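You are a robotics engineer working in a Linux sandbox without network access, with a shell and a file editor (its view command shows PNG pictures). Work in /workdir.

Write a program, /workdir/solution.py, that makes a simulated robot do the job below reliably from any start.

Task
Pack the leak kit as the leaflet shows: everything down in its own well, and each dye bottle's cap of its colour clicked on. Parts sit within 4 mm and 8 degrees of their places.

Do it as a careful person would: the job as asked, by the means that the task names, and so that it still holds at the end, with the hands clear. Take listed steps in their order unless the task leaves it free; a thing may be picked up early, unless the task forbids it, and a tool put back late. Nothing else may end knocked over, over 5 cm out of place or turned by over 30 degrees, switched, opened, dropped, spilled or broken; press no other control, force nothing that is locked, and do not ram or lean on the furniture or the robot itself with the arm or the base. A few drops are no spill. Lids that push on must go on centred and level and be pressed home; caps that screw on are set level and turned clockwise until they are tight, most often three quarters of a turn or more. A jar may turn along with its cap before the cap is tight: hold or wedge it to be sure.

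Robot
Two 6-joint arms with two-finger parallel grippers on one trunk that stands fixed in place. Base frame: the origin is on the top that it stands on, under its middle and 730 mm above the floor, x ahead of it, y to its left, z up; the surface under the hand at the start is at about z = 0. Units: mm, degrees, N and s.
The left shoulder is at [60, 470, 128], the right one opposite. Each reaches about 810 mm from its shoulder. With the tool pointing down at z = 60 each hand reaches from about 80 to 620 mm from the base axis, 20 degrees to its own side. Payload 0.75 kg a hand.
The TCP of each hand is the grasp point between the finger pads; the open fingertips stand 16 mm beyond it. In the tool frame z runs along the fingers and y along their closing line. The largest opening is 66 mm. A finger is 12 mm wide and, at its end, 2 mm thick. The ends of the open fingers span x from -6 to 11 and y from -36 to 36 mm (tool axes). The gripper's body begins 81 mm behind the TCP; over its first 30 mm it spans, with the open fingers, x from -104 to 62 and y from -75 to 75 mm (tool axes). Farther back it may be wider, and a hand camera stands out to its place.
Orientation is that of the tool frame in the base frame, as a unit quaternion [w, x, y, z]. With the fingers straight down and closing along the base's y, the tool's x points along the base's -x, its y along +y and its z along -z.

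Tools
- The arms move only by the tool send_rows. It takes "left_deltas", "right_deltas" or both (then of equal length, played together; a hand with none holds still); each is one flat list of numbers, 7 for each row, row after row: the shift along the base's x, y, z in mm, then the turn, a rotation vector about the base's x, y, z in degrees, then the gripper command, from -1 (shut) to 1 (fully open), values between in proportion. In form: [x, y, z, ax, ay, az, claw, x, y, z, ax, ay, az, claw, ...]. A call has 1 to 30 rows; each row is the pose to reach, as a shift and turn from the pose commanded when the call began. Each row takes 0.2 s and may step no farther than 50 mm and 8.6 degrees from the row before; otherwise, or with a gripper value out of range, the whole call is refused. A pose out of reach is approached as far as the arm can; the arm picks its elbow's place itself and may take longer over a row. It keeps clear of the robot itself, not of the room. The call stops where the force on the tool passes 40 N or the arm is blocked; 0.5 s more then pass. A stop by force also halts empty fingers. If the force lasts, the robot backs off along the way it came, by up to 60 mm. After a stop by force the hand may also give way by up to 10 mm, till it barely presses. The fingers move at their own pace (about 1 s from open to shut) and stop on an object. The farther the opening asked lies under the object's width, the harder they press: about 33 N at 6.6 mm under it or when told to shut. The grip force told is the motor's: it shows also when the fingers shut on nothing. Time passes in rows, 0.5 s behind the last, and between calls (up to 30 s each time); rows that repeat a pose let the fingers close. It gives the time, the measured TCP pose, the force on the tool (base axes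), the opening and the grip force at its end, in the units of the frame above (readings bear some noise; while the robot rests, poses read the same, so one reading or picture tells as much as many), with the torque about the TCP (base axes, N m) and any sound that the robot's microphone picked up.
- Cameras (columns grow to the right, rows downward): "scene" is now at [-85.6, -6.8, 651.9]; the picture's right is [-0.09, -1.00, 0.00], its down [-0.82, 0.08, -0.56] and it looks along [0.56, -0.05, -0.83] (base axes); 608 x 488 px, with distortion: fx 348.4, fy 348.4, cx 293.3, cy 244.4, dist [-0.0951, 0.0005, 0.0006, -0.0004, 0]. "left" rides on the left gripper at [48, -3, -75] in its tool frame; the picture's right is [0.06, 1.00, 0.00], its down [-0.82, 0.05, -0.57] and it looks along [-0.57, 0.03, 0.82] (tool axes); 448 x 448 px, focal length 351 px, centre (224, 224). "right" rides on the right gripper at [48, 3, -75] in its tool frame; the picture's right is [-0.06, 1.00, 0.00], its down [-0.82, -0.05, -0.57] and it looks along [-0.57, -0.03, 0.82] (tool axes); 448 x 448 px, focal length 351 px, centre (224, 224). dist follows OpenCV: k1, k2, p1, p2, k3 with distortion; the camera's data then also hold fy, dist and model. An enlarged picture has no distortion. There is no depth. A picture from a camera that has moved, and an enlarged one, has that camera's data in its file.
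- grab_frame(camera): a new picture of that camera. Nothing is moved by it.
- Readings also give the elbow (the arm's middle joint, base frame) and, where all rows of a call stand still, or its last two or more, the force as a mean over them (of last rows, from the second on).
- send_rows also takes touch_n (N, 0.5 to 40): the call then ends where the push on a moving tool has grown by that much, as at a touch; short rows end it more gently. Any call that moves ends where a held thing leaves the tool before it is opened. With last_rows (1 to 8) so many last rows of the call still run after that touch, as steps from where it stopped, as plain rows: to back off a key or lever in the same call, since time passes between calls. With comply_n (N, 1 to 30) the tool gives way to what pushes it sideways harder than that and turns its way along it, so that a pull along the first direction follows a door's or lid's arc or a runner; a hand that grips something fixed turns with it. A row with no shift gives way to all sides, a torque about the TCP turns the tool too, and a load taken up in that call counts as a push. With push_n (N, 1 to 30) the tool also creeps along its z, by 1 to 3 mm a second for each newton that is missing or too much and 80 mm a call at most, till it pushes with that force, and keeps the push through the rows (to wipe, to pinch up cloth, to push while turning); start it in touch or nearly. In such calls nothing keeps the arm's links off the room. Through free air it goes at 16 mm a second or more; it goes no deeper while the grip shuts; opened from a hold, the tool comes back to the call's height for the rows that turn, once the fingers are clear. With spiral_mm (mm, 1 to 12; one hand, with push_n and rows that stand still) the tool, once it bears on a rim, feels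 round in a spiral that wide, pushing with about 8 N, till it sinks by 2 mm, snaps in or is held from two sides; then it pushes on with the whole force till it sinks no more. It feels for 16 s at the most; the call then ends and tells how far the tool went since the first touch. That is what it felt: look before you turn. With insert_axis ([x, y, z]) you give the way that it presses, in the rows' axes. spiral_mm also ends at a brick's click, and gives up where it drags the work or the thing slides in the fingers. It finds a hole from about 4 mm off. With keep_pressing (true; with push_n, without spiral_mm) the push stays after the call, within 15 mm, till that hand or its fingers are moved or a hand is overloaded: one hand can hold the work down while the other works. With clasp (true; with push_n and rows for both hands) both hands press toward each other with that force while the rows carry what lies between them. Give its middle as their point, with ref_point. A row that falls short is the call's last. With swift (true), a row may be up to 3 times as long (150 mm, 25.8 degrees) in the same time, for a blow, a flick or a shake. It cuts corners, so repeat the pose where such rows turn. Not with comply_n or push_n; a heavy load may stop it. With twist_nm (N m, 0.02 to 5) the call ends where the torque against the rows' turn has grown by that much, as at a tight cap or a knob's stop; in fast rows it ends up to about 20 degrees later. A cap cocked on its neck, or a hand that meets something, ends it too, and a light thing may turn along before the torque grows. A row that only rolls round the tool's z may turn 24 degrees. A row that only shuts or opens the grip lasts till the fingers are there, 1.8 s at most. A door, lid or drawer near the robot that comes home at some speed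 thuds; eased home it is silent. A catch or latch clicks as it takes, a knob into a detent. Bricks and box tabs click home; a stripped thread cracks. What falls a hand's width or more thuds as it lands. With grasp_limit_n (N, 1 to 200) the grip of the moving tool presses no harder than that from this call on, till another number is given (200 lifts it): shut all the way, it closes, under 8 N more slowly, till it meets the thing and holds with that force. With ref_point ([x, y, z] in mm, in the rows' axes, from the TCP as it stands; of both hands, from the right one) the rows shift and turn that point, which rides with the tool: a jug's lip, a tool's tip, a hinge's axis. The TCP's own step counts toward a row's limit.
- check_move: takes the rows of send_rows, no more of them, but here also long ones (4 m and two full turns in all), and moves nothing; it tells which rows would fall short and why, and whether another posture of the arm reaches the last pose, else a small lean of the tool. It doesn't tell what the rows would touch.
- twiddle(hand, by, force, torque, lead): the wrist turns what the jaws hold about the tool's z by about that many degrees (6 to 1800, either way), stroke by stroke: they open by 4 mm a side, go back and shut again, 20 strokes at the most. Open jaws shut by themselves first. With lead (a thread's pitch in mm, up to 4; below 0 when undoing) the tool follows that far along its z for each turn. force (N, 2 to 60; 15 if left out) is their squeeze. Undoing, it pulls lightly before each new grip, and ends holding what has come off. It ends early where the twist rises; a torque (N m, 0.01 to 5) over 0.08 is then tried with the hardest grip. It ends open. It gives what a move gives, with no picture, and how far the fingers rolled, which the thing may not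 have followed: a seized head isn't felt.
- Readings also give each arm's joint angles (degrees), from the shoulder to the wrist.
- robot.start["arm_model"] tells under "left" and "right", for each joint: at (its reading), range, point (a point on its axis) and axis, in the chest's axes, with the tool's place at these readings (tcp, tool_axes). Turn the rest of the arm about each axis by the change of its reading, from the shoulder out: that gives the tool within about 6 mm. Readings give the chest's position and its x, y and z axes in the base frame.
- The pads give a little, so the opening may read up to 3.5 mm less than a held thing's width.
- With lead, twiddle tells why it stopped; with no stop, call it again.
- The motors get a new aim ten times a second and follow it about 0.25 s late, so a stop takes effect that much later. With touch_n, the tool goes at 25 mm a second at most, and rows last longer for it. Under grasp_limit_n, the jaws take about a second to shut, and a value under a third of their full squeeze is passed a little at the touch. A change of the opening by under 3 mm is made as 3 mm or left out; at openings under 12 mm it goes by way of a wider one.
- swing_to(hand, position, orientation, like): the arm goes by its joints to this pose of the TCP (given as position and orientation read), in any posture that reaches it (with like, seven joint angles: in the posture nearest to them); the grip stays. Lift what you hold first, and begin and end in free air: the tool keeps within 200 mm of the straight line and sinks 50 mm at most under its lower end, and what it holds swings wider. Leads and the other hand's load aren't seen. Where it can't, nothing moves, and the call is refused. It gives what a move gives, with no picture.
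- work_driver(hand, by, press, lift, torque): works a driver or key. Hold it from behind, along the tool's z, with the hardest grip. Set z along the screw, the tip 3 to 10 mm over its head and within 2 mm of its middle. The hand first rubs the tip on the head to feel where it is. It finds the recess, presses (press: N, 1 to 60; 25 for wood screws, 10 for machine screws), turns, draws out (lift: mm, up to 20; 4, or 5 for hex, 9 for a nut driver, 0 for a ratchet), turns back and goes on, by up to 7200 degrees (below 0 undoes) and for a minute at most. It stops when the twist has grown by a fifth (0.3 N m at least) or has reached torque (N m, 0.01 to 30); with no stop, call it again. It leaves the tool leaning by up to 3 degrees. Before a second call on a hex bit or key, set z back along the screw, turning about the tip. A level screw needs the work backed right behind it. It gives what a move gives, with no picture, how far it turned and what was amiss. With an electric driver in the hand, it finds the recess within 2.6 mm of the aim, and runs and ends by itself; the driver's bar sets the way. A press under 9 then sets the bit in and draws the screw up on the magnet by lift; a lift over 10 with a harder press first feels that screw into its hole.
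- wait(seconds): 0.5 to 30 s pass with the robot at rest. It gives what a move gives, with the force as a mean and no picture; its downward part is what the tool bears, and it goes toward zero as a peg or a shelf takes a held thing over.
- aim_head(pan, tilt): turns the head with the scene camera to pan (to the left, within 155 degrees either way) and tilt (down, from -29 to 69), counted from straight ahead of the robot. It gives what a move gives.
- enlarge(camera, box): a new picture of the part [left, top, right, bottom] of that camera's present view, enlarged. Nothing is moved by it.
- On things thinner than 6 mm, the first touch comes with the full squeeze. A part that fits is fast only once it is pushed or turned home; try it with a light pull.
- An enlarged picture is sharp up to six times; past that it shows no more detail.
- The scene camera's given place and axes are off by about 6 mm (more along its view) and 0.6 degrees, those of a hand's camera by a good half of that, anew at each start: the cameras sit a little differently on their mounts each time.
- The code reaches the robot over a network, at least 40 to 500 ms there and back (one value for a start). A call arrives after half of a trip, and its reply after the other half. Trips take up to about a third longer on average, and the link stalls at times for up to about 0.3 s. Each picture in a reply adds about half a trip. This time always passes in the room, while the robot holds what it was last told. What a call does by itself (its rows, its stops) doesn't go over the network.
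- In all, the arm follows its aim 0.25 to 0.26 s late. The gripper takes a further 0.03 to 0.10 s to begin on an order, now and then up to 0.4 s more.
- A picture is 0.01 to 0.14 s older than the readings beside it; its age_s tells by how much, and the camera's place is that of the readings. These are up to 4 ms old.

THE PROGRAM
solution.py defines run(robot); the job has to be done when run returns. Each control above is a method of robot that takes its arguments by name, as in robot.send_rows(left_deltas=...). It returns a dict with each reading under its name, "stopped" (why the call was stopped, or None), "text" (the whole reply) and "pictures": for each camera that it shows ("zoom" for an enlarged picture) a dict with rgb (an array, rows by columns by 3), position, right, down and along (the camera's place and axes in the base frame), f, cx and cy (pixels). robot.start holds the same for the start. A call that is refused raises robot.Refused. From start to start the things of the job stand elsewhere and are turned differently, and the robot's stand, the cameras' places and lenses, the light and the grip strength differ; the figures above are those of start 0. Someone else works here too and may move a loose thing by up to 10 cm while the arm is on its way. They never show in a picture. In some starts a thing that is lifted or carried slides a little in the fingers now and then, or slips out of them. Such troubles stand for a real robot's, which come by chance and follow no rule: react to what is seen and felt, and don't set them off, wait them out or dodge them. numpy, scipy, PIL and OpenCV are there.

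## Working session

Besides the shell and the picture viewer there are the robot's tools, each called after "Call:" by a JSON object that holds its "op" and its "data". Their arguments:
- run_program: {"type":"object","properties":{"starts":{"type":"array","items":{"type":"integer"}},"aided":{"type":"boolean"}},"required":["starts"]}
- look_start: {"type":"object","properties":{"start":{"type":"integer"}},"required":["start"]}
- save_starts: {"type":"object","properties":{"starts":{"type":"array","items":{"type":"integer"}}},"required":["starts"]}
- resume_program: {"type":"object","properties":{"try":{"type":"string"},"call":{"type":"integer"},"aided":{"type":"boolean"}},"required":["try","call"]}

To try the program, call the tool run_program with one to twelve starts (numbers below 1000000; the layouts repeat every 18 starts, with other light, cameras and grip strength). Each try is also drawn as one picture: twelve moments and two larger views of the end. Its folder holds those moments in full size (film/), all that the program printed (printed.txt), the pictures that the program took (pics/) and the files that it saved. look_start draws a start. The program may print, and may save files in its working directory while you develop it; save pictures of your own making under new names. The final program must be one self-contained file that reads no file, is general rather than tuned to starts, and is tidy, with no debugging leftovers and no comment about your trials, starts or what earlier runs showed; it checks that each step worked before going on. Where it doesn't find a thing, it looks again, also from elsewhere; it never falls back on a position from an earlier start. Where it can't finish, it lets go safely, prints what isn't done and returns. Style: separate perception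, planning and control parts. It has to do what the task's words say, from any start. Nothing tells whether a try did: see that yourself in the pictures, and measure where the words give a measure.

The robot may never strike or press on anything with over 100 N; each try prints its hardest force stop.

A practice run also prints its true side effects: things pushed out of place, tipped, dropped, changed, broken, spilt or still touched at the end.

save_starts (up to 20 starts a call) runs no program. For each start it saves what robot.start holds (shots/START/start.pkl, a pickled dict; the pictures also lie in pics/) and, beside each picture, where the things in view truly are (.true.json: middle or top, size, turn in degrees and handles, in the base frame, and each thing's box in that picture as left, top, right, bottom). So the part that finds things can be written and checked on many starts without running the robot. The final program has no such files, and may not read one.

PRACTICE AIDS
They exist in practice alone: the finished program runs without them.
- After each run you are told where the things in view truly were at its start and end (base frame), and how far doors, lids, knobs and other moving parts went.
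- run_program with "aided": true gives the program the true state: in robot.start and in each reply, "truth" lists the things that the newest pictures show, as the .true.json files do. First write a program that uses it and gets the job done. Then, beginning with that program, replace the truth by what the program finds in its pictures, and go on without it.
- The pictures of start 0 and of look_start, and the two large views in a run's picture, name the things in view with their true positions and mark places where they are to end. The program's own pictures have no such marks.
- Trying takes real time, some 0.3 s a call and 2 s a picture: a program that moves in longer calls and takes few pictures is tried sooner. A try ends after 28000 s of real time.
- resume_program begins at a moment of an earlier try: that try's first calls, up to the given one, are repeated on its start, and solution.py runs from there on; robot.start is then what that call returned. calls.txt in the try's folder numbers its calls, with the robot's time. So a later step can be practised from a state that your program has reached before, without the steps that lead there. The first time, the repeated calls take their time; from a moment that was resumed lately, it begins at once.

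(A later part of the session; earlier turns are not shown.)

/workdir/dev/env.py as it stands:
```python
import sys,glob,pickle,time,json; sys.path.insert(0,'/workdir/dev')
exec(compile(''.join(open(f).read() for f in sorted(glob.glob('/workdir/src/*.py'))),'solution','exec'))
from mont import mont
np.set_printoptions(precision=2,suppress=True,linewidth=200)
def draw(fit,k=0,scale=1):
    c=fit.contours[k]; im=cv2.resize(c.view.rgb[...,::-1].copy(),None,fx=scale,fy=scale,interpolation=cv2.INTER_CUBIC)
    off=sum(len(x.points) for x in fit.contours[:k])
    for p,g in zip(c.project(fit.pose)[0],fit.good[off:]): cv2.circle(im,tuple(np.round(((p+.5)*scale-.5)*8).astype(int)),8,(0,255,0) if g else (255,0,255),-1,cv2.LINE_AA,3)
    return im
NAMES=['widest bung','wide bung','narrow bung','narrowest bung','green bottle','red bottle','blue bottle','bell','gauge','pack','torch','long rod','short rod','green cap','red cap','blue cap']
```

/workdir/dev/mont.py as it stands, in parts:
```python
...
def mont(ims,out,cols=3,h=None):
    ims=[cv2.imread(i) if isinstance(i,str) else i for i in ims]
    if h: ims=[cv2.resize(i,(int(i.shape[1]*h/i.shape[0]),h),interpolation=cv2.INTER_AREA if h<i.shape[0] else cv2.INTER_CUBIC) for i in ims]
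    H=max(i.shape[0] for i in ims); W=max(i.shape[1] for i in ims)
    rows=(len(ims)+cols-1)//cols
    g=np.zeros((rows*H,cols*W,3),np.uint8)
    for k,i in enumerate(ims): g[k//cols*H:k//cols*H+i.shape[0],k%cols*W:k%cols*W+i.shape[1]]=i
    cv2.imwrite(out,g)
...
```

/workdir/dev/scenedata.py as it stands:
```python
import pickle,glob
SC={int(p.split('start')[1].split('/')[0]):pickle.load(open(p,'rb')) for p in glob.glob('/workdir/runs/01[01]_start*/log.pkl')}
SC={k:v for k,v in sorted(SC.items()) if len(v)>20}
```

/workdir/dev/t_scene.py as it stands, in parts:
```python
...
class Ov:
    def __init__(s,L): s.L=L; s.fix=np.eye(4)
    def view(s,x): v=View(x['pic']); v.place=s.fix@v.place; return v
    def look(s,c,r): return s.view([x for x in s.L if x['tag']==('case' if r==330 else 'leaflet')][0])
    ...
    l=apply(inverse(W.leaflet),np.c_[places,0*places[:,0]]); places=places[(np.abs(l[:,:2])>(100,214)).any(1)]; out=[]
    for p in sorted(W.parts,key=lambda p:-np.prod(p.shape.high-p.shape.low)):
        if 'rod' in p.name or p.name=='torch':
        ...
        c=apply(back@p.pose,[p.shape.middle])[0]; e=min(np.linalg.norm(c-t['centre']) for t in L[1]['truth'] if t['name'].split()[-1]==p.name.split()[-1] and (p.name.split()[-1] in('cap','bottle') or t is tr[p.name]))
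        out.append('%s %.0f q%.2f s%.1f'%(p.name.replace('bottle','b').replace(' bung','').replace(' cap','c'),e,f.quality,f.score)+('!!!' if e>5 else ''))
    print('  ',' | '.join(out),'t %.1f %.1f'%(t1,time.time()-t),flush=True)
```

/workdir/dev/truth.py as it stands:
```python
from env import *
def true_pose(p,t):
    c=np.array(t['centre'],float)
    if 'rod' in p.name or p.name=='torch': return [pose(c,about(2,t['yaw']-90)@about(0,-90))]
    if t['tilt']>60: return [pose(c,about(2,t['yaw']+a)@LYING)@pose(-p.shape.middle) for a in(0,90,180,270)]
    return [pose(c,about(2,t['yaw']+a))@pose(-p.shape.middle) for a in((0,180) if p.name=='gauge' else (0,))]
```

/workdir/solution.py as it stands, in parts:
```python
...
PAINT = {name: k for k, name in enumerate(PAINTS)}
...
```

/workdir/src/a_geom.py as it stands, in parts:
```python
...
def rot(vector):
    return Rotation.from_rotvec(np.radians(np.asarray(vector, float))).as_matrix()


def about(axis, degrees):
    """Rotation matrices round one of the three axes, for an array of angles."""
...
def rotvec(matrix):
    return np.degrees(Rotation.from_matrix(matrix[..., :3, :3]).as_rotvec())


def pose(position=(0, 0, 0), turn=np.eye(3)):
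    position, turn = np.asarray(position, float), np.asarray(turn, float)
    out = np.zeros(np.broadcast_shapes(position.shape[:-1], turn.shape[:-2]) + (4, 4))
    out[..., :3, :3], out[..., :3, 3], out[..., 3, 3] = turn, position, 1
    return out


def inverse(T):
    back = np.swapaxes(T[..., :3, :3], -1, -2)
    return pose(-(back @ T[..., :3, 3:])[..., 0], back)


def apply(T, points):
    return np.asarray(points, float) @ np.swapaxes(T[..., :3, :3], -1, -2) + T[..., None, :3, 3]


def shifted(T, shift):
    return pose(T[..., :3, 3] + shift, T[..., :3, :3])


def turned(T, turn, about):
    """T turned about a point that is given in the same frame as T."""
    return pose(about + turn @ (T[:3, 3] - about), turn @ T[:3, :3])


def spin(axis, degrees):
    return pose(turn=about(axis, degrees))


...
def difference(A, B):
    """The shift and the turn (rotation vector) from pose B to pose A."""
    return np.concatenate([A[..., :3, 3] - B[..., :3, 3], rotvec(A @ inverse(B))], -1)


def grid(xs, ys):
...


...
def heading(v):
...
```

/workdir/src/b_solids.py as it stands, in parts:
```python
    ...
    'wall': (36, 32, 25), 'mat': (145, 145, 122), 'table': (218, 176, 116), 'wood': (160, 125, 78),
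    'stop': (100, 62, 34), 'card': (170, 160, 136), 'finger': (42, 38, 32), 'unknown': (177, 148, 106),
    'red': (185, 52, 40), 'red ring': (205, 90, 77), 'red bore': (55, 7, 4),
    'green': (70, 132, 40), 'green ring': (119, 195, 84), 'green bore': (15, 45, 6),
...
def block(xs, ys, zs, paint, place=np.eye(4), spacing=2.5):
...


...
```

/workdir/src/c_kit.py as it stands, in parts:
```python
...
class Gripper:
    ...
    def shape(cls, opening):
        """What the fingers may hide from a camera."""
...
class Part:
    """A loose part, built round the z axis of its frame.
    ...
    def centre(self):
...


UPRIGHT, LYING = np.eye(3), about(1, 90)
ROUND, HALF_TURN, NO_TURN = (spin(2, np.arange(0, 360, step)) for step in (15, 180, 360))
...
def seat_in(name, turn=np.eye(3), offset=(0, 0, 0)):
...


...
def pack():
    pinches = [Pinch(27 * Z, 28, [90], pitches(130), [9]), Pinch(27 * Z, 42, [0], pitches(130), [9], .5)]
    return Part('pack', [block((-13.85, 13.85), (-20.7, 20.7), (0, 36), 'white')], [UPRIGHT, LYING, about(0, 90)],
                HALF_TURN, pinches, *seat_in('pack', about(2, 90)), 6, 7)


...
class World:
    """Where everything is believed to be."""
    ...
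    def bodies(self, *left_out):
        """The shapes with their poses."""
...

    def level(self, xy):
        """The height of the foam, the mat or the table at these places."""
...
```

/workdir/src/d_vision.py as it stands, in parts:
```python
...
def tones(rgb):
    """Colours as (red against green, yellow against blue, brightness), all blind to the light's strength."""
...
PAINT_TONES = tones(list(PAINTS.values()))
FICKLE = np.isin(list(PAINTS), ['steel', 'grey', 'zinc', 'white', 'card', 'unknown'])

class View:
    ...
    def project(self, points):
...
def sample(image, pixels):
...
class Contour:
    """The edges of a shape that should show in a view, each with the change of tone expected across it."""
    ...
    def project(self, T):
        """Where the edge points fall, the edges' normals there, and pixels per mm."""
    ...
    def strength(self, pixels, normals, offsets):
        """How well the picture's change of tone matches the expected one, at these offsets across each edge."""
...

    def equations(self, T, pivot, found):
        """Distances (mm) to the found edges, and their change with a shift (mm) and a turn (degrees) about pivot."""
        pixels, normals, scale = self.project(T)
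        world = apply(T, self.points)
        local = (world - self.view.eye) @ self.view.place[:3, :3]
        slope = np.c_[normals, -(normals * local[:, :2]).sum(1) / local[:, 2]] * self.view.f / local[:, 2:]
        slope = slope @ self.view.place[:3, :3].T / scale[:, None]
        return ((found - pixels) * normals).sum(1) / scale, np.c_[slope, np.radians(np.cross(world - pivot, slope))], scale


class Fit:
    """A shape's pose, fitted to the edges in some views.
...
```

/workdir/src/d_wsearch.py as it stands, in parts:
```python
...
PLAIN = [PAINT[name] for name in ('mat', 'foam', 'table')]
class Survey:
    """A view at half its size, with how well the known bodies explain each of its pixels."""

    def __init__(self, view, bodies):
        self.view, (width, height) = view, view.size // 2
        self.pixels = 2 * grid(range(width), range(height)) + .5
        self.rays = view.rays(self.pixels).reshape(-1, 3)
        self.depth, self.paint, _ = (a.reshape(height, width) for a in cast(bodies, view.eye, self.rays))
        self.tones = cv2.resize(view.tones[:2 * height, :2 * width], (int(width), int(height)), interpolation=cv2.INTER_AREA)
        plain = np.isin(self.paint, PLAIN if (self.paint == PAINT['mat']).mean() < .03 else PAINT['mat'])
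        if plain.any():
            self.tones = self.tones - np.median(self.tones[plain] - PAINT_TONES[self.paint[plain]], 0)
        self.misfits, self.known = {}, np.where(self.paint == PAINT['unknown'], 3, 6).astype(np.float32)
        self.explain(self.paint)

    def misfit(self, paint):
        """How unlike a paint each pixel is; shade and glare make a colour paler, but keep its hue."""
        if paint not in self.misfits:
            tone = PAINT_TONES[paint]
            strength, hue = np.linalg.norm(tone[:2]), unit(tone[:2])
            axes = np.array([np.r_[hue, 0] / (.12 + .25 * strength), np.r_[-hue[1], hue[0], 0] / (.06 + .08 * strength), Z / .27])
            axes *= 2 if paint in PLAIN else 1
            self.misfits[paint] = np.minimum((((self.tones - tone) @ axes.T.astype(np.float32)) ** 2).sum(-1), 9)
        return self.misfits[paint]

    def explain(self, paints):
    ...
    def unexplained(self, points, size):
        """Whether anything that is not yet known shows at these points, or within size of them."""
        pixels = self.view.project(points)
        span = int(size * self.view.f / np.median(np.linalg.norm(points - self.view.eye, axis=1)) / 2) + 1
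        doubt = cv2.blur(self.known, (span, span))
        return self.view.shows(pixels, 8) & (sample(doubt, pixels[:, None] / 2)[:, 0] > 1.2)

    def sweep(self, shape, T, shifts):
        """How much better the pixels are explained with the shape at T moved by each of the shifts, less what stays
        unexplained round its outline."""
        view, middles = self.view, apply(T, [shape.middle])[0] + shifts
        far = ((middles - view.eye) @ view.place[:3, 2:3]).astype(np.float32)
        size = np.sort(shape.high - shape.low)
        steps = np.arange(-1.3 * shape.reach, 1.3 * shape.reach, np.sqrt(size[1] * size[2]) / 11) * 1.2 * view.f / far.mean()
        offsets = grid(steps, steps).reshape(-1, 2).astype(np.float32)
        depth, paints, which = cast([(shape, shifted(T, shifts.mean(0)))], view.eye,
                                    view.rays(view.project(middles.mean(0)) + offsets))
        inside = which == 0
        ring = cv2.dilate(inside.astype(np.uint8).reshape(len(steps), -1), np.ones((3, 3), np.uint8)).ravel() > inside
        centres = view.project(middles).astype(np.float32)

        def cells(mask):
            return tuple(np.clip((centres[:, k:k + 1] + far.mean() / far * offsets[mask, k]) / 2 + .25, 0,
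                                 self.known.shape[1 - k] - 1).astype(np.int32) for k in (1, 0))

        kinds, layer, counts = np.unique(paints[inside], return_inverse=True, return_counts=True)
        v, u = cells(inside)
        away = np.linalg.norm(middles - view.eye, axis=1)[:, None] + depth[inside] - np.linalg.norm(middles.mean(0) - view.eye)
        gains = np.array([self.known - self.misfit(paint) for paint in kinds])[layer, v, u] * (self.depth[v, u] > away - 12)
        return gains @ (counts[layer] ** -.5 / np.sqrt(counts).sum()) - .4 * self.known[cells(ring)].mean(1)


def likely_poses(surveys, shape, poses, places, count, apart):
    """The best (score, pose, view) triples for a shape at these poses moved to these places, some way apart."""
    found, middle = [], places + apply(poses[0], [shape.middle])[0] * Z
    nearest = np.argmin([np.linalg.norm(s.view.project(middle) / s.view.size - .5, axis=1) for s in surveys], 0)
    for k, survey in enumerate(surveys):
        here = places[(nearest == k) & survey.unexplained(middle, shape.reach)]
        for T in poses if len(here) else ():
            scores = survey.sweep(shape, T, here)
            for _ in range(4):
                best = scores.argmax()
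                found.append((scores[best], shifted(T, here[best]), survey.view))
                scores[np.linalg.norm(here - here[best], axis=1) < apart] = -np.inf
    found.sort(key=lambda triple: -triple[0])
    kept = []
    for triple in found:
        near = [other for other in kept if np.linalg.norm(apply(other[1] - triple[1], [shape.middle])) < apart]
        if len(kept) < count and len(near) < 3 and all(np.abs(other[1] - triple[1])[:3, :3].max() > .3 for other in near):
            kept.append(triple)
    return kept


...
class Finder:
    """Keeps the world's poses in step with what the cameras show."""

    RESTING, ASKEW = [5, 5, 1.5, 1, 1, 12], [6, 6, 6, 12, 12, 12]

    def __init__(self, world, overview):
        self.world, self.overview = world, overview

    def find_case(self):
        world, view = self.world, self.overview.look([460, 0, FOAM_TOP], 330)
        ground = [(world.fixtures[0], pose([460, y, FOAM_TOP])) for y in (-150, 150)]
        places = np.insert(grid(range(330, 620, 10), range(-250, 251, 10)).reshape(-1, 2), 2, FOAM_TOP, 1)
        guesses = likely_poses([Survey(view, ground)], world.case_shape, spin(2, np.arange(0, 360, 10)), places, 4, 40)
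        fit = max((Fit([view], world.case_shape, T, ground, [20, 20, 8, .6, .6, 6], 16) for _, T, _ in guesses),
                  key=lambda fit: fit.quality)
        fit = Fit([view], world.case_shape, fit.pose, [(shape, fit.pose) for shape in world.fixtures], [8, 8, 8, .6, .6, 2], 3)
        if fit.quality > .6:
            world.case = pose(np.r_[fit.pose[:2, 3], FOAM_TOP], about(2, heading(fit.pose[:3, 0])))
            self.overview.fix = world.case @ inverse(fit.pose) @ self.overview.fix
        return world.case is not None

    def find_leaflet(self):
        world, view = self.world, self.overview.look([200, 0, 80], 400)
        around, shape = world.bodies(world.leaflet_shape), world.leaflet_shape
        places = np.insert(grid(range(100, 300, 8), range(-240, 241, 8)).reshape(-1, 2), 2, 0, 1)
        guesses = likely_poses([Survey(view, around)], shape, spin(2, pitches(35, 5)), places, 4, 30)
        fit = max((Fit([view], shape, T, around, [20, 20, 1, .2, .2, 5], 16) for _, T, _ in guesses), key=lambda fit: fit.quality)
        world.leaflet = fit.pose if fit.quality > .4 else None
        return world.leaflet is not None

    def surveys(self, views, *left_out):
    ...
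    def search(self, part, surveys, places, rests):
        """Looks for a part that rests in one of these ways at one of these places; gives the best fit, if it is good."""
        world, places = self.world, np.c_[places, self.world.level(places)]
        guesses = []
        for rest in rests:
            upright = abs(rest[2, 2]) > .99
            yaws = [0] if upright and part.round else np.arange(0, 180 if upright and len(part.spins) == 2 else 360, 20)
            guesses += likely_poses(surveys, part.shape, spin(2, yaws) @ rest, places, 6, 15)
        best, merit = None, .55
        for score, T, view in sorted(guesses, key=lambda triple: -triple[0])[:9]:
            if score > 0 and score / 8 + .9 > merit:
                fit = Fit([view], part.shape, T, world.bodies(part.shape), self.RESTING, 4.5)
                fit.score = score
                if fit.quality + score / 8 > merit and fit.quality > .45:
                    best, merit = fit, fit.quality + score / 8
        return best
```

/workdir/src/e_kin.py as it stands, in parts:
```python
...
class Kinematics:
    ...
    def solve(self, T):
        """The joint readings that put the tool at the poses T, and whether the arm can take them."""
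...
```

View /workdir/tmp/m.png

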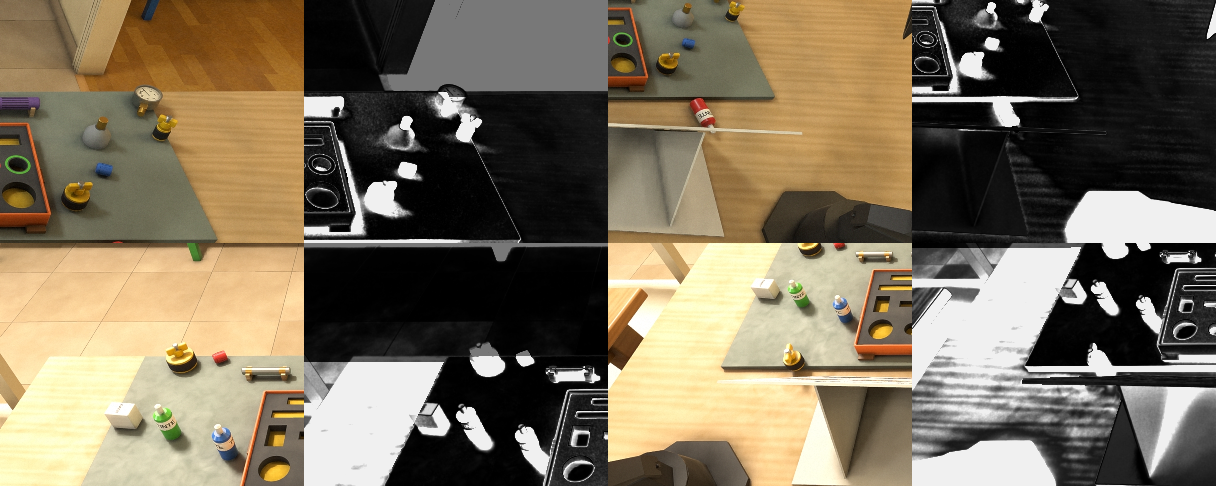

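```bash
cd /workdir; python3 - <<'E'
s=open('src/d_wsearch.py').read()
a=s.index("        self.tones = cv2.resize(view.tones"); b=s.index('    def misfit(self, paint):')
s=s[:a]+'''        small = cv2.resize(view.rgb[:2 * height, :2 * width], (int(width), int(height)), interpolation=cv2.INTER_AREA)
        self.tones, plain = tones(small), np.isin(self.paint, PLAIN)
        span = np.clip(30 * view.f / np.median(np.minimum(self.depth, 1000)), 8, 100)
        unusual = (((self.tones - tones(cv2.medianBlur(small, 2 * int(span) + 1))) / (.05, .07, .11)) ** 2).sum(-1)
        self.misfits, self.known = {}, np.minimum(unusual, np.where(self.paint == PAINT['unknown'], 3, 6)).astype(np.float32)
        plain = plain if (self.paint == PAINT['mat']).mean() < .03 else self.paint == PAINT['mat']
        if plain.any():
            self.tones -= np.median(self.tones[plain] - PAINT_TONES[self.paint[plain]], 0)
        self.explain(self.paint)

'''+s[b:]
s=s.replace('''def likely_poses(surveys, shape, poses, places, count, apart):''','''def likely_poses(surveys, shape, poses, places, count, apart, anywhere=False):''')
s=s.replace("(nearest == k) & survey.unexplained(middle, shape.reach)]","(nearest == k) & (anywhere or survey.unexplained(middle, shape.reach))]")
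s=s.replace("places, 4, 40)","places, 4, 40, True)").replace("places, 4, 30)","places, 4, 30, True)")
s=s.replace("Survey(view, ground)]","Survey(view, ground, False)]").replace("[Survey(view, around)]","[Survey(view, around, False)]")
s=s.replace("def __init__(self, view, bodies):\n        self.view, (w","def __init__(self, view, bodies, small_things=True):\n        self.view, (w")
s=s.replace("""        self.misfits, self.known = {}, np.minimum(unusual, np.where(self.paint == PAINT['unknown'], 3, 6)).astype(np.float32)
""","""        self.misfits, self.known = {}, np.where(self.paint == PAINT['unknown'], 3, 6).astype(np.float32)
        if small_things:
            span = np.clip(30 * view.f / np.median(np.minimum(self.depth, 1000)), 8, 100)
            usual = tones(cv2.medianBlur(small, 2 * int(span) + 1))
            self.known = np.minimum(self.known, (((self.tones - usual) / np.float32([.05, .07, .11])) ** 2).sum(-1))
""").replace("""        span = np.clip(30 * view.f / np.median(np.minimum(self.depth, 1000)), 8, 100)
        unusual = (((self.tones - tones(cv2.medianBlur(small, 2 * int(span) + 1))) / (.05, .07, .11)) ** 2).sum(-1)
""","")
open('src/d_wsearch.py','w').write(s)
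t=open('dev/t_scene.py').read()
t=t.replace("for p in sorted(W.parts,key=lambda p:-np.prod(p.shape.high-p.shape.low)):","for p in W.steps[2]+W.steps[3]+W.steps[0]+W.steps[4]+W.steps[1]:")
open('dev/t_scene.py','w').write(t)
E
cd dev; timeout 550 python3 t_scene.py
```

```text
2 True [14.14 -4.14  0.    0.    0.    0.03] 0.6 True [193.45  -9.85   0.5 ] -4.0 0.8
   long rod 1 q0.68 s0.0 | short rod 1 q0.61 s0.0 | torch 1 q0.93 s0.0 | blue b 1 q0.91 s2.1 | red b 1 q0.98 s2.7 | green b 1 q0.95 s2.0 | widest 3 q0.85 s2.3 | wide 1 q0.85 s2.1 | narrow 2 q0.80 s2.1 | narrowest 2 q0.77 s1.1 | bluec 1 q0.86 s3.6 | redc 1 q0.98 s3.1 | greenc 1 q0.83 s3.2 | pack 0 q0.83 s2.0 | gauge 24 q0.66 s2.3!!! | bell 2 q0.67 s1.6 t 1.4 6.2
4 True [-1.2  -0.62  0.    0.    0.    0.16] 0.6 True [ 198.71 -100.54    0.48] -3.0 0.8
   long rod 1 q0.63 s0.0 | short rod 1 q0.59 s0.0 | torch 1 q0.79 s0.0 | blue b 1 q0.91 s2.1 | red b 1 q0.85 s2.5 | green b 1 q0.90 s1.7 | widest 3 q0.80 s2.6 | wide 2 q0.86 s3.0 | narrow 2 q0.81 s2.5 | narrowest 3 q0.77 s2.7 | bluec 1 q0.94 s3.4 | redc 2 q0.97 s1.3 | greenc 1 q0.83 s3.2 | pack 3 q0.72 s2.9 | gauge 1 q0.89 s1.9 | bell 1 q0.91 s2.2 t 1.4 6.1
7 True [-5.16  2.5   0.    0.    0.    0.39] 0.6 True [179.35  87.41   0.62] -1.5 0.8
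   long rod 1 q0.68 s0.0 | short rod 1 q0.71 s0.0 | torch 1 q0.90 s0.0 | blue b 1 q0.87 s1.7 | red b 0 q0.98 s1.9 | green b 2 q0.87 s2.5 | widest 3 q0.71 s0.3 | wide 3 q0.52 s1.7 | narrow 2 q0.63 s1.5 | narrowest 3 q0.90 s3.2 | bluec 2 q1.00 s3.4 | redc 1 q0.81 s1.7 | greenc 2 q0.82 s3.3 | pack 2 q0.71 s2.0 | gauge 3 q0.82 s2.6 | bell 2 q0.93 s1.6 t 1.3 5.8
8 True [ 2.75 18.24  0.    0.    0.   -0.05] 0.5 True [187.2   21.46   0.14] 1.3 0.8
   long rod 1 q0.77 s0.0 | short rod 1 q0.64 s0.0 | torch 1 q0.93 s0.0 | blue b 1 q0.84 s0.1 | red b 1 q0.98 s2.8 | green b 2 q0.95 s2.2 | widest 4 q0.91 s2.4 | wide 1 q0.90 s2.9 | narrow 1 q0.79 s2.2 | narrowest 2 q0.90 s2.9 | bluec 1 q0.98 s3.6 | redc 1 q1.00 s3.5 | greenc 1 q0.83 s3.7 | pack 3 q0.80 s1.7 | gauge 1 q0.73 s3.3 | bell 2 q0.76 s2.2 t 1.3 6.2Traceback (most recent call last):
  File "/workdir/dev/t_scene.py", line 12, in <module>
    print(k,F.find_case(),difference(W.case,C),'%.1f'%(time.time()-t),F.find_leaflet(),W.leaflet[:3,3],heading(W.leaflet[:3,0]).round(1),'%.1f'%(time.time()-t))
                                                                                       ~~~~~~~~~^^^^^^
TypeError: 'NoneType' object is not subscriptable
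```

```bash
cd /workdir; python3 - <<'E'
s=open('src/d_wsearch.py').read()
s=s.replace(", apart, anywhere=False):",", apart):").replace("(anywhere or survey.unexplained(middle, shape.reach))","survey.unexplained(middle, shape.reach)").replace(", 4, 40, True)",", 4, 40)").replace(", 4, 30, True)",", 8, 20)")
s=s.replace("        self.view, (width, height) = view, view.size // 2","        self.view, self.small_things, (width, height) = view, small_things, view.size // 2")
s=s.replace("(sample(doubt, pixels[:, None] / 2)[:, 0] > 1.2)","(sample(doubt, pixels[:, None] / 2)[:, 0] >= 1.2 * self.small_things)")
a=s.index("        away = np.linalg.norm(middles"); b=s.index("def likely_poses")
s=s[:a]+'''        gains = np.array([self.known - self.misfit(paint) for paint in kinds])[layer, v, u]
        weights = counts[layer] ** -.5 / np.sqrt(counts).sum()
        if not self.small_things:
            return gains @ weights
        away = np.linalg.norm(middles - view.eye, axis=1)[:, None] + depth[inside] - np.linalg.norm(middles.mean(0) - view.eye)
        return (gains * (self.depth[v, u] > away - 12)) @ weights - .4 * self.known[cells(ring)].mean(1)


'''+s[b:]
open('src/d_wsearch.py','w').write(s)
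t=open('dev/t_scene.py').read()
t=t.replace("+('!!!' if e>5 else ''))","+('!!!' if e>5 else ''))\n        if e>5: u=f.contours[0].view.project(p.centre()).astype(int); ims.append(draw(f,0,3)[max(0,u[1]*3-150):u[1]*3+110,max(0,u[0]*3-170):u[0]*3+170])\n        elif f.quality>.65: out.pop()")
t+="  if ims: mont(ims,'/workdir/tmp/m.png',5)\n"
open('dev/t_scene.py','w').write(t)
E
cd dev; timeout 550 python3 t_scene.py
```

```text
2 True [14.14 -4.14  0.    0.    0.    0.03] 0.4 True [193.45  -9.85   0.5 ] -4.0 0.7
   short rod 1 q0.61 s0.0 | gauge 24 q0.66 s2.3!!! t 1.4 5.5
4 True [-1.2  -0.62  0.    0.    0.    0.16] 0.4 True [ 198.71 -100.54    0.48] -3.0 0.8
   long rod 1 q0.63 s0.0 | short rod 1 q0.59 s0.0 t 1.3 5.2
7 True [-5.16  2.5   0.    0.    0.    0.39] 0.4 True [180.75 139.77   0.28] -1.5 0.7
   wide 4 q0.49 s1.2 | narrow 2 q0.63 s1.6 t 1.2 5.3
8 True [ 2.75 18.24  0.    0.    0.   -0.05] 0.4 True [194.33 -61.16   0.06] 3.3 0.7
   short rod 1 q0.64 s0.0 t 1.2 5.3
9 True [ 0.5  -9.46  0.    0.    0.   -0.25] 0.4 True [ 186.39 -118.97    0.38] -2.2 0.8
   greenc 1 q0.65 s2.4 t 1.2 5.5
13 True [9.54 7.76 0.   0.   0.   0.43] 0.4 True [206.61 -70.72   0.4 ] 11.7 0.8
   long rod 1 q0.62 s0.0 | short rod 1 q0.55 s0.0 | narrow bung NONE | gauge NONE t 1.3 5.8
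14 True [ 8.35  7.61  0.    0.    0.   -0.21] 0.5 True [185.34 -28.18   0.53] 1.3 0.8
   short rod 1 q0.65 s0.0 | pack 648 q0.49 s1.5!!! | gauge NONE | bell NONE t 1.4 5.9
```

```bash
cd /workdir/dev; cat > v.py <<'E'
from t_scene import *
ims=[]
for k in (7,8,13):
    L=SC[k]; W=World(); ov=Ov(L); F=Finder(W,ov); F.find_case(); F.find_leaflet()
    v=ov.look(0,400); f=Fit([v],W.leaflet_shape,W.leaflet,W.bodies(W.leaflet_shape),[5,5,1,.2,.2,2],3); print(f.quality); ims.append(draw(f)[100:430])
for k,j in((13,4),(13,7),(14,6)):
    ims.append([x for x in SC[k] if x['tag']=='tile'][j]['pic']['rgb'][130:460,:,::-1])
mont(ims,'/workdir/tmp/m.png',3)
for k in(13,14): print([(n,t['centre']) for n,t in zip(NAMES,SC[k][1]['truth']) if n in('narrow bung','gauge','bell','pack')])
E
python3 v.py
```

```text
0.6733067729083665
0.5192307692307693
0.9723320158102767
[('narrow bung', [439.0, 136.0, 37.0]), ('bell', [524.0, -393.0, 38.0]), ('gauge', [699.0, -325.0, 25.0]), ('pack', [508.0, 287.0, 30.0])]
[('narrow bung', [365.0, 160.0, 37.0]), ('bell', [631.0, -448.0, 38.0]), ('gauge', [467.0, -370.0, 25.0]), ('pack', [474.0, 281.0, 30.0])]
```

View /workdir/tmp/m.png

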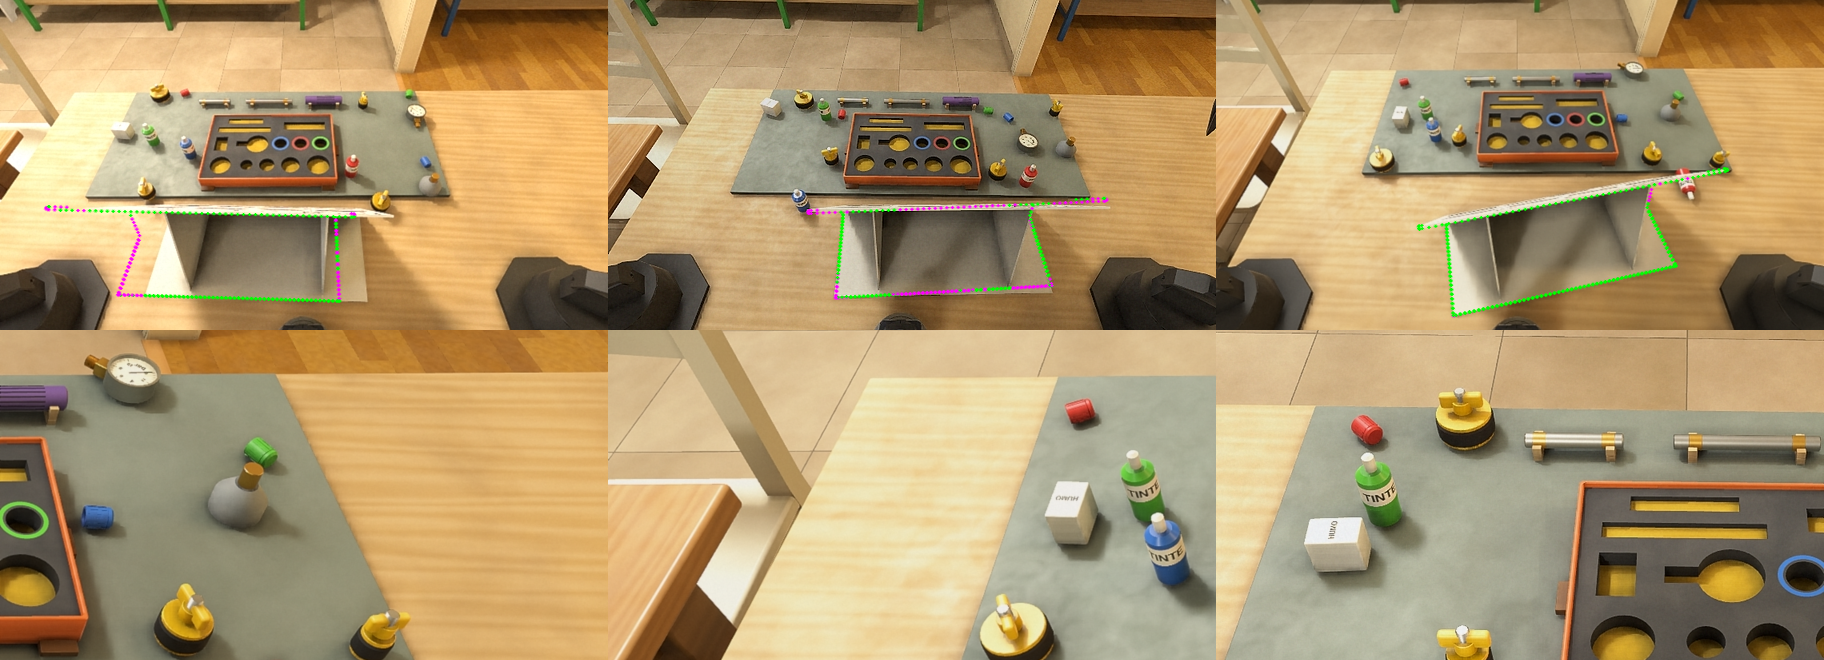

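```bash
cd /workdir/dev; cat > v.py <<'E'
from t_scene import *
from truth import true_pose
ims=[]
for k,name in((13,'gauge'),(13,'narrow bung'),(14,'pack'),(2,'gauge')):
    L=SC[k]; W=World(); ov=Ov(L); F=Finder(W,ov); F.find_case(); F.find_leaflet()
    tr=dict(zip(NAMES,L[1]['truth'])); rod=tr['long rod']['centre']; C=pose([rod[0]-172,rod[1]-15,42])
    p=[p for p in W.parts if p.name==name][0]
    S=F.surveys([ov.view(x) for x in L if x['tag']=='tile'])
    T=W.case@inverse(C)@true_pose(p,tr[name])[0]
    places=grid(range(-60,60,4),range(-60,61,4)).reshape(-1,2)+T[:2,3]+1.7
    G=likely_poses(S,p.shape,spin(2,np.arange(0,360,20))@p.rests[0],np.c_[places,W.level(places)],4,15)
    print(name,T[:3,3],heading(T[:3,0]))
    for s,T2,v in [(0,T,G[0][2])]+G:
        f=Fit([v],p.shape,T2,W.bodies(p.shape),F.RESTING,4.5); print('   %.1f'%s,difference(T2,T)[[0,1,2,5]],'%.2f'%f.quality,difference(f.pose,T)[[0,1,2,5]])
        if s in(0,G[0][0]): u=v.project(T[:3,3]).astype(int); ims.append(draw(f,0,3)[max(0,u[1]*3-150):u[1]*3+80,max(0,u[0]*3-110):u[0]*3+110])
mont(ims,'/workdir/tmp/m.png',8)
E
python3 v.py
```

```text
gauge [ 702.04 -324.46   12.5 ] 46.429558190956215
   0.0 [0. 0. 0. 0.] 0.81 [-0.69 -0.9   0.03 -1.64]
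   1.6 [-6.3  -2.3  -0.5  -6.43] 0.33 [-5.05 -2.87 -0.37 -4.44]
   1.6 [-18.3  -14.3   -0.5  -86.43] 0.17 [-17.78 -14.49  -0.44 -87.19]
   1.5 [-10.3   -2.3   -0.5  -46.43] 0.20 [-11.54  -2.38  -0.62 -46.35]
   1.4 [-10.3   -6.3   -0.5  -66.43] 0.24 [-12.11  -6.89  -0.66 -65.32]
narrow bung [447.   143.42  12.  ] -17.570441809043782
   0.0 [0. 0. 0. 0.] 0.83 [ 1.93  0.74 -0.    1.15]
   2.0 [  1.7    1.7    0.   177.57] 0.84 [   2.09    0.76   -0.16 -179.2 ]
   2.0 [ 1.7   1.7   0.   -2.43] 0.83 [ 2.06  0.77 -0.15  0.84]
   1.8 [ 1.7   1.7   0.   17.57] 0.77 [ 2.07  0.76 -0.14 17.64]
   -0.7 [ -6.3  -14.3    0.    37.57] 0.10 [ -5.76 -14.9    0.03  40.33]
pack [483.64 288.46  12.  ] 3.7907847346687977
   0.0 [0. 0. 0. 0.] 0.77 [-0.01  0.76 -0.17  0.18]
   1.4 [ -2.3  -10.3    0.   116.21] 0.24 [ -1.9  -11.4   -0.02 116.09]
   1.4 [ -2.3  -10.3    0.   -63.79] 0.24 [ -1.9  -11.4   -0.02 -63.91]
   1.3 [ 9.7   5.7   0.   -3.79] 0.28 [ 9.7   5.47 -0.03 -3.7 ]
   1.3 [  9.7    5.7    0.   176.21] 0.28 [  9.7    5.47  -0.03 176.3 ]
gauge [ 469.1  -324.12   12.5 ] 0.030998387543883347
   0.0 [0. 0. 0. 0.] 0.77 [ 0.15 -0.79  0.05 -0.11]
   3.3 [-2.3   1.7  -0.5  -0.03] 0.46 [-1.17  1.35 -0.3  -2.49]
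   2.9 [ -2.3    5.7   -0.5  -20.03] 0.39 [ -0.58   3.71  -0.31 -18.64]
   2.6 [  -2.3     1.7    -0.5  -140.03] 0.37 [  -1.56    1.58   -0.24 -140.64]
   2.4 [  -2.3    -2.3    -0.5  -160.03] 0.67 [   0.44   -0.93   -0.28 -159.68]
```

View /workdir/tmp/m.png

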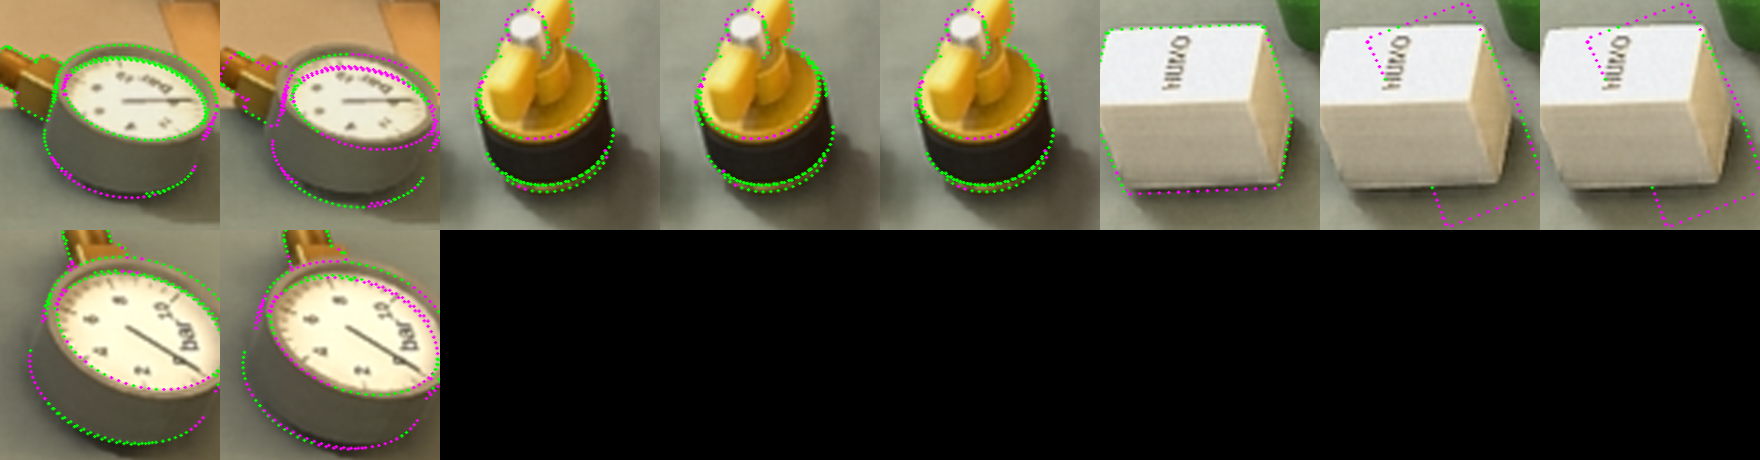

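```bash
cd /workdir; python3 - <<'E'
s=open('src/d_vision.py').read()
a=s.index("    def equations(self, T, pivot, found):")
s=s[:a]+'''    def slopes(self, T, pivot):
        """By how many mm each edge moves across itself with a shift (mm) and a turn (degrees) about pivot."""
        _, normals, scale = self.project(T)
        world = apply(T, self.points)
        local = (world - self.view.eye) @ self.view.place[:3, :3]
        slope = np.c_[normals, -(normals * local[:, :2]).sum(1) / local[:, 2]] * self.view.f / local[:, 2:]
        slope = slope @ self.view.place[:3, :3].T / scale[:, None]
        return np.c_[slope, np.radians(np.cross(world - pivot, slope))]

    def errors(self, T, found):
        """Distances (mm) to the found edges, and pixels per mm."""
        pixels, normals, scale = self.project(T)
        return ((found - pixels) * normals).sum(1) / scale, scale

    def ballot(self, T, pivot, reach):
        """A function that tells, for many small moves, how many edges then fall within some slack of the picture's."""
        pixels, normals, scale = self.project(T)
        half = int(np.clip(1.5 * reach * np.median(scale) / 1.3, 5, 70))
        table = np.minimum(self.strength(pixels, normals, 1.3 * np.arange(-half, half + 1)) / .5, 1).astype(np.float32)
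        table, rows = np.pad(table, ((0, 0), (1, 1))), np.arange(len(table))
        slopes = (self.slopes(T, pivot) * scale[:, None] / 1.3).T.astype(np.float32)

        def count(moves, slack):
            span = 2 * int(slack * np.median(scale) / 1.3) + 1
            soft = cv2.blur(cv2.dilate(table, np.ones((1, span), np.uint8)), (span + 2, 1))
            return soft[rows, np.clip(moves.astype(np.float32) @ slopes + half + 1.5, 0, 2 * half + 2).astype(np.int32)].sum(1)
        return count


class Fit:
    """A shape's pose, fitted to the edges in some views.

    spread is the doubt about the guess: three shifts (mm) and three turns (degrees) in the axes of the views' frame,
    or their covariance. quality is the share of the expected edges that the pictures bear out.
    """

    SCATTER = np.random.default_rng(0).normal(size=(900, 6)) * (np.arange(900) > 0)[:, None]

    def __init__(self, views, shape, guess, around, spread, reach=4., pivot=None, most=700):
        self.views, self.shape, self.around, self.pivot = views, shape, around, shape.middle if pivot is None else pivot
        self.pose, self.quality, self.count = guess, 0., 0
        covariance = np.diag(np.square(spread, dtype=float)) if np.ndim(spread) == 1 else spread
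        self.information = np.linalg.inv(covariance)
        if reach > 2 and self.trace(160):
            self.vote(covariance, reach)
        self.refine(guess, self.information, [r for r in (4.5, 3) if r < reach / 2.5] + [2, 1.3, .8, .6], most)

    def centre(self):
        return apply(self.pose, [self.pivot])[0]

    def move(self, step):
        self.pose = shifted(turned(self.pose, rot(step[3:]), self.centre()), step[:3])

    def trace(self, most):
        self.contours = [c for c in (Contour(v, self.shape, self.pose, self.around, most) for v in self.views) if len(c.points)]
        return sum(len(c.points) for c in self.contours) >= 12

    def vote(self, covariance, reach):
        """Tries many moves, ever closer round the best ones, and takes the one that the most edges agree with."""
        ballots = [c.ballot(self.pose, self.centre(), reach) for c in self.contours]
        slopes = np.vstack([c.slopes(self.pose, self.centre()) for c in self.contours])
        scatter = self.SCATTER @ np.linalg.cholesky(covariance).T
        scatter *= min(1, .6 * reach / (scatter @ slopes.T).std())
        moves = scatter
        for shrink in (.45, .2, .08):
            votes = sum(count(moves, shrink * reach / 3) for count in ballots) / len(slopes)
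            votes -= .012 * ((moves @ self.information) * moves).sum(1)
            best = moves[np.argsort(-votes)[:10]]
            moves = np.resize(best, scatter.shape) + shrink * scatter
        self.move(best[0])

    def refine(self, guess, prior, reaches, most):
        """Least squares on the nearest edges, looking ever less far for them."""
        for k, reach in enumerate(reaches):
            if k % 2 == 0 and not self.trace(most):
                return
            found, trust = zip(*[c.search(self.pose, reach) for c in self.contours])
            trust = np.concatenate(trust)
            slope = np.vstack([c.slopes(self.pose, self.centre()) for c in self.contours])
            for _ in range(3):
                error, scale = np.hstack([c.errors(self.pose, at) for c, at in zip(self.contours, found)])
                width = np.maximum(.3 * reach, .6 / scale)
                weight = trust / (1 + (error / width) ** 2) ** 2 / (3 * width) ** 2
                self.information = prior + (slope.T * weight) @ slope
                strayed = np.r_[self.centre() - apply(guess, [self.pivot])[0], rotvec(self.pose @ inverse(guess))]
                self.move(np.linalg.solve(self.information, (slope.T * weight) @ error - prior @ strayed))
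        self.good = (trust > .25) & (np.abs(error) < np.maximum(.45, 1.2 / scale))
        self.count, self.quality = int(self.good.sum()), float(self.good.mean())
'''
open('src/d_vision.py','w').write(s)
s=open('src/c_kit.py').read()
s=s.replace("""    return Part('pack', [block((-13.85, 13.85), (-20.7, 20.7), (0, 36), 'white')], [UPRIGHT, LYING, about(0, 90)],
                HALF_TURN, pinches, *seat_in('pack', about(2, 90)), 6, 7)""","""    solids = [block((-13.85, 13.85), (-20.7, 20.7), zs, paint) for zs, paint in (((0, 35.9), 'carton'), ((35.9, 36), 'white'))]
    return Part('pack', solids, [UPRIGHT, LYING, about(0, 90)], HALF_TURN, pinches, *seat_in('pack', about(2, 90)), 6, 7)""")
open('src/c_kit.py','w').write(s)
s=open('src/b_solids.py').read()
s=s.replace("'unknown': (177, 148, 106),","'unknown': (177, 148, 106),\n    'carton': (185, 172, 146),")
open('src/b_solids.py','w').write(s)
s=open('src/d_vision.py').read()
s=s.replace("'white', 'card', 'unknown'","'white', 'card', 'carton', 'unknown'")
open('src/d_vision.py','w').write(s)
s=open('src/d_wsearch.py').read()
s=s.replace("self.RESTING, 4.5)","self.RESTING, 8)").replace("[5, 5, 1.5, 1, 1, 12]","[6, 6, 1, 1, 1, 12]")
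s=s.replace("""        fit = max((Fit([view], shape, T, around, [20, 20, 1, .2, .2, 5], 16) for _, T, _ in guesses), key=lambda fit: fit.quality)
""","""        fit = max((Fit([view], shape, T, around, [15, 40, 1, .2, .2, 4], 40) for _, T, _ in guesses), key=lambda fit: fit.quality)
""")
open('src/d_wsearch.py','w').write(s)
E
cd dev; sed -i "s/heading(W.leaflet\[:3,0\]).round(1),/heading(W.leaflet[:3,0]).round(1),round(Fit([ov.look(0,400)],W.leaflet_shape,W.leaflet,W.bodies(W.leaflet_shape),[5,5,1,.2,.2,2],2).quality,2),/" t_scene.py; timeout 550 python3 t_scene.py
```

```text
2 True [14.14 -4.14  0.    0.    0.    0.03] 0.4 True [193.46  -9.86   0.5 ] -4.0 0.98 0.7
   short rod 1 q0.50 s0.0 t 1.4 6.3
4 True [-1.2  -0.62  0.    0.    0.    0.16] 0.4 True [ 198.71 -100.53    0.48] -3.0 0.99 0.8
   long rod 1 q0.54 s0.0 | short rod 1 q0.53 s0.0 t 1.4 6.1
7 True [-5.15  2.49  0.    0.    0.    0.39] 0.4 True [179.35  87.42   0.62] -1.5 0.97 0.7
   wide 3 q0.52 s1.7 t 1.2 6.2
8 True [ 2.75 18.25  0.    0.    0.   -0.05] 0.4 True [188.98 -61.35   0.34] 1.3 0.99 0.7
   short rod 1 q0.64 s0.0 t 1.2 6.2
9 True [ 0.5  -9.46  0.    0.    0.   -0.25] 0.5 True [ 186.4  -118.95    0.38] -2.2 0.97 0.8
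   short rod 1 q0.59 s0.0 t 1.3 6.0
13 True [9.55 7.75 0.   0.   0.   0.43] 0.4 True [206.62 -70.72   0.4 ] 11.7 0.97 0.7
   long rod 1 q0.64 s0.0 | short rod 1 q0.53 s0.0 t 1.2 6.1
14 True [ 8.36  7.61  0.    0.    0.   -0.21] 0.4 True [185.34 -28.19   0.53] 1.3 0.99 0.7
   long rod 1 q0.52 s0.0 | short rod 1 q0.64 s0.0 | pack 642 q0.51 s2.0!!! | gauge NONE t 1.2 6.1
```

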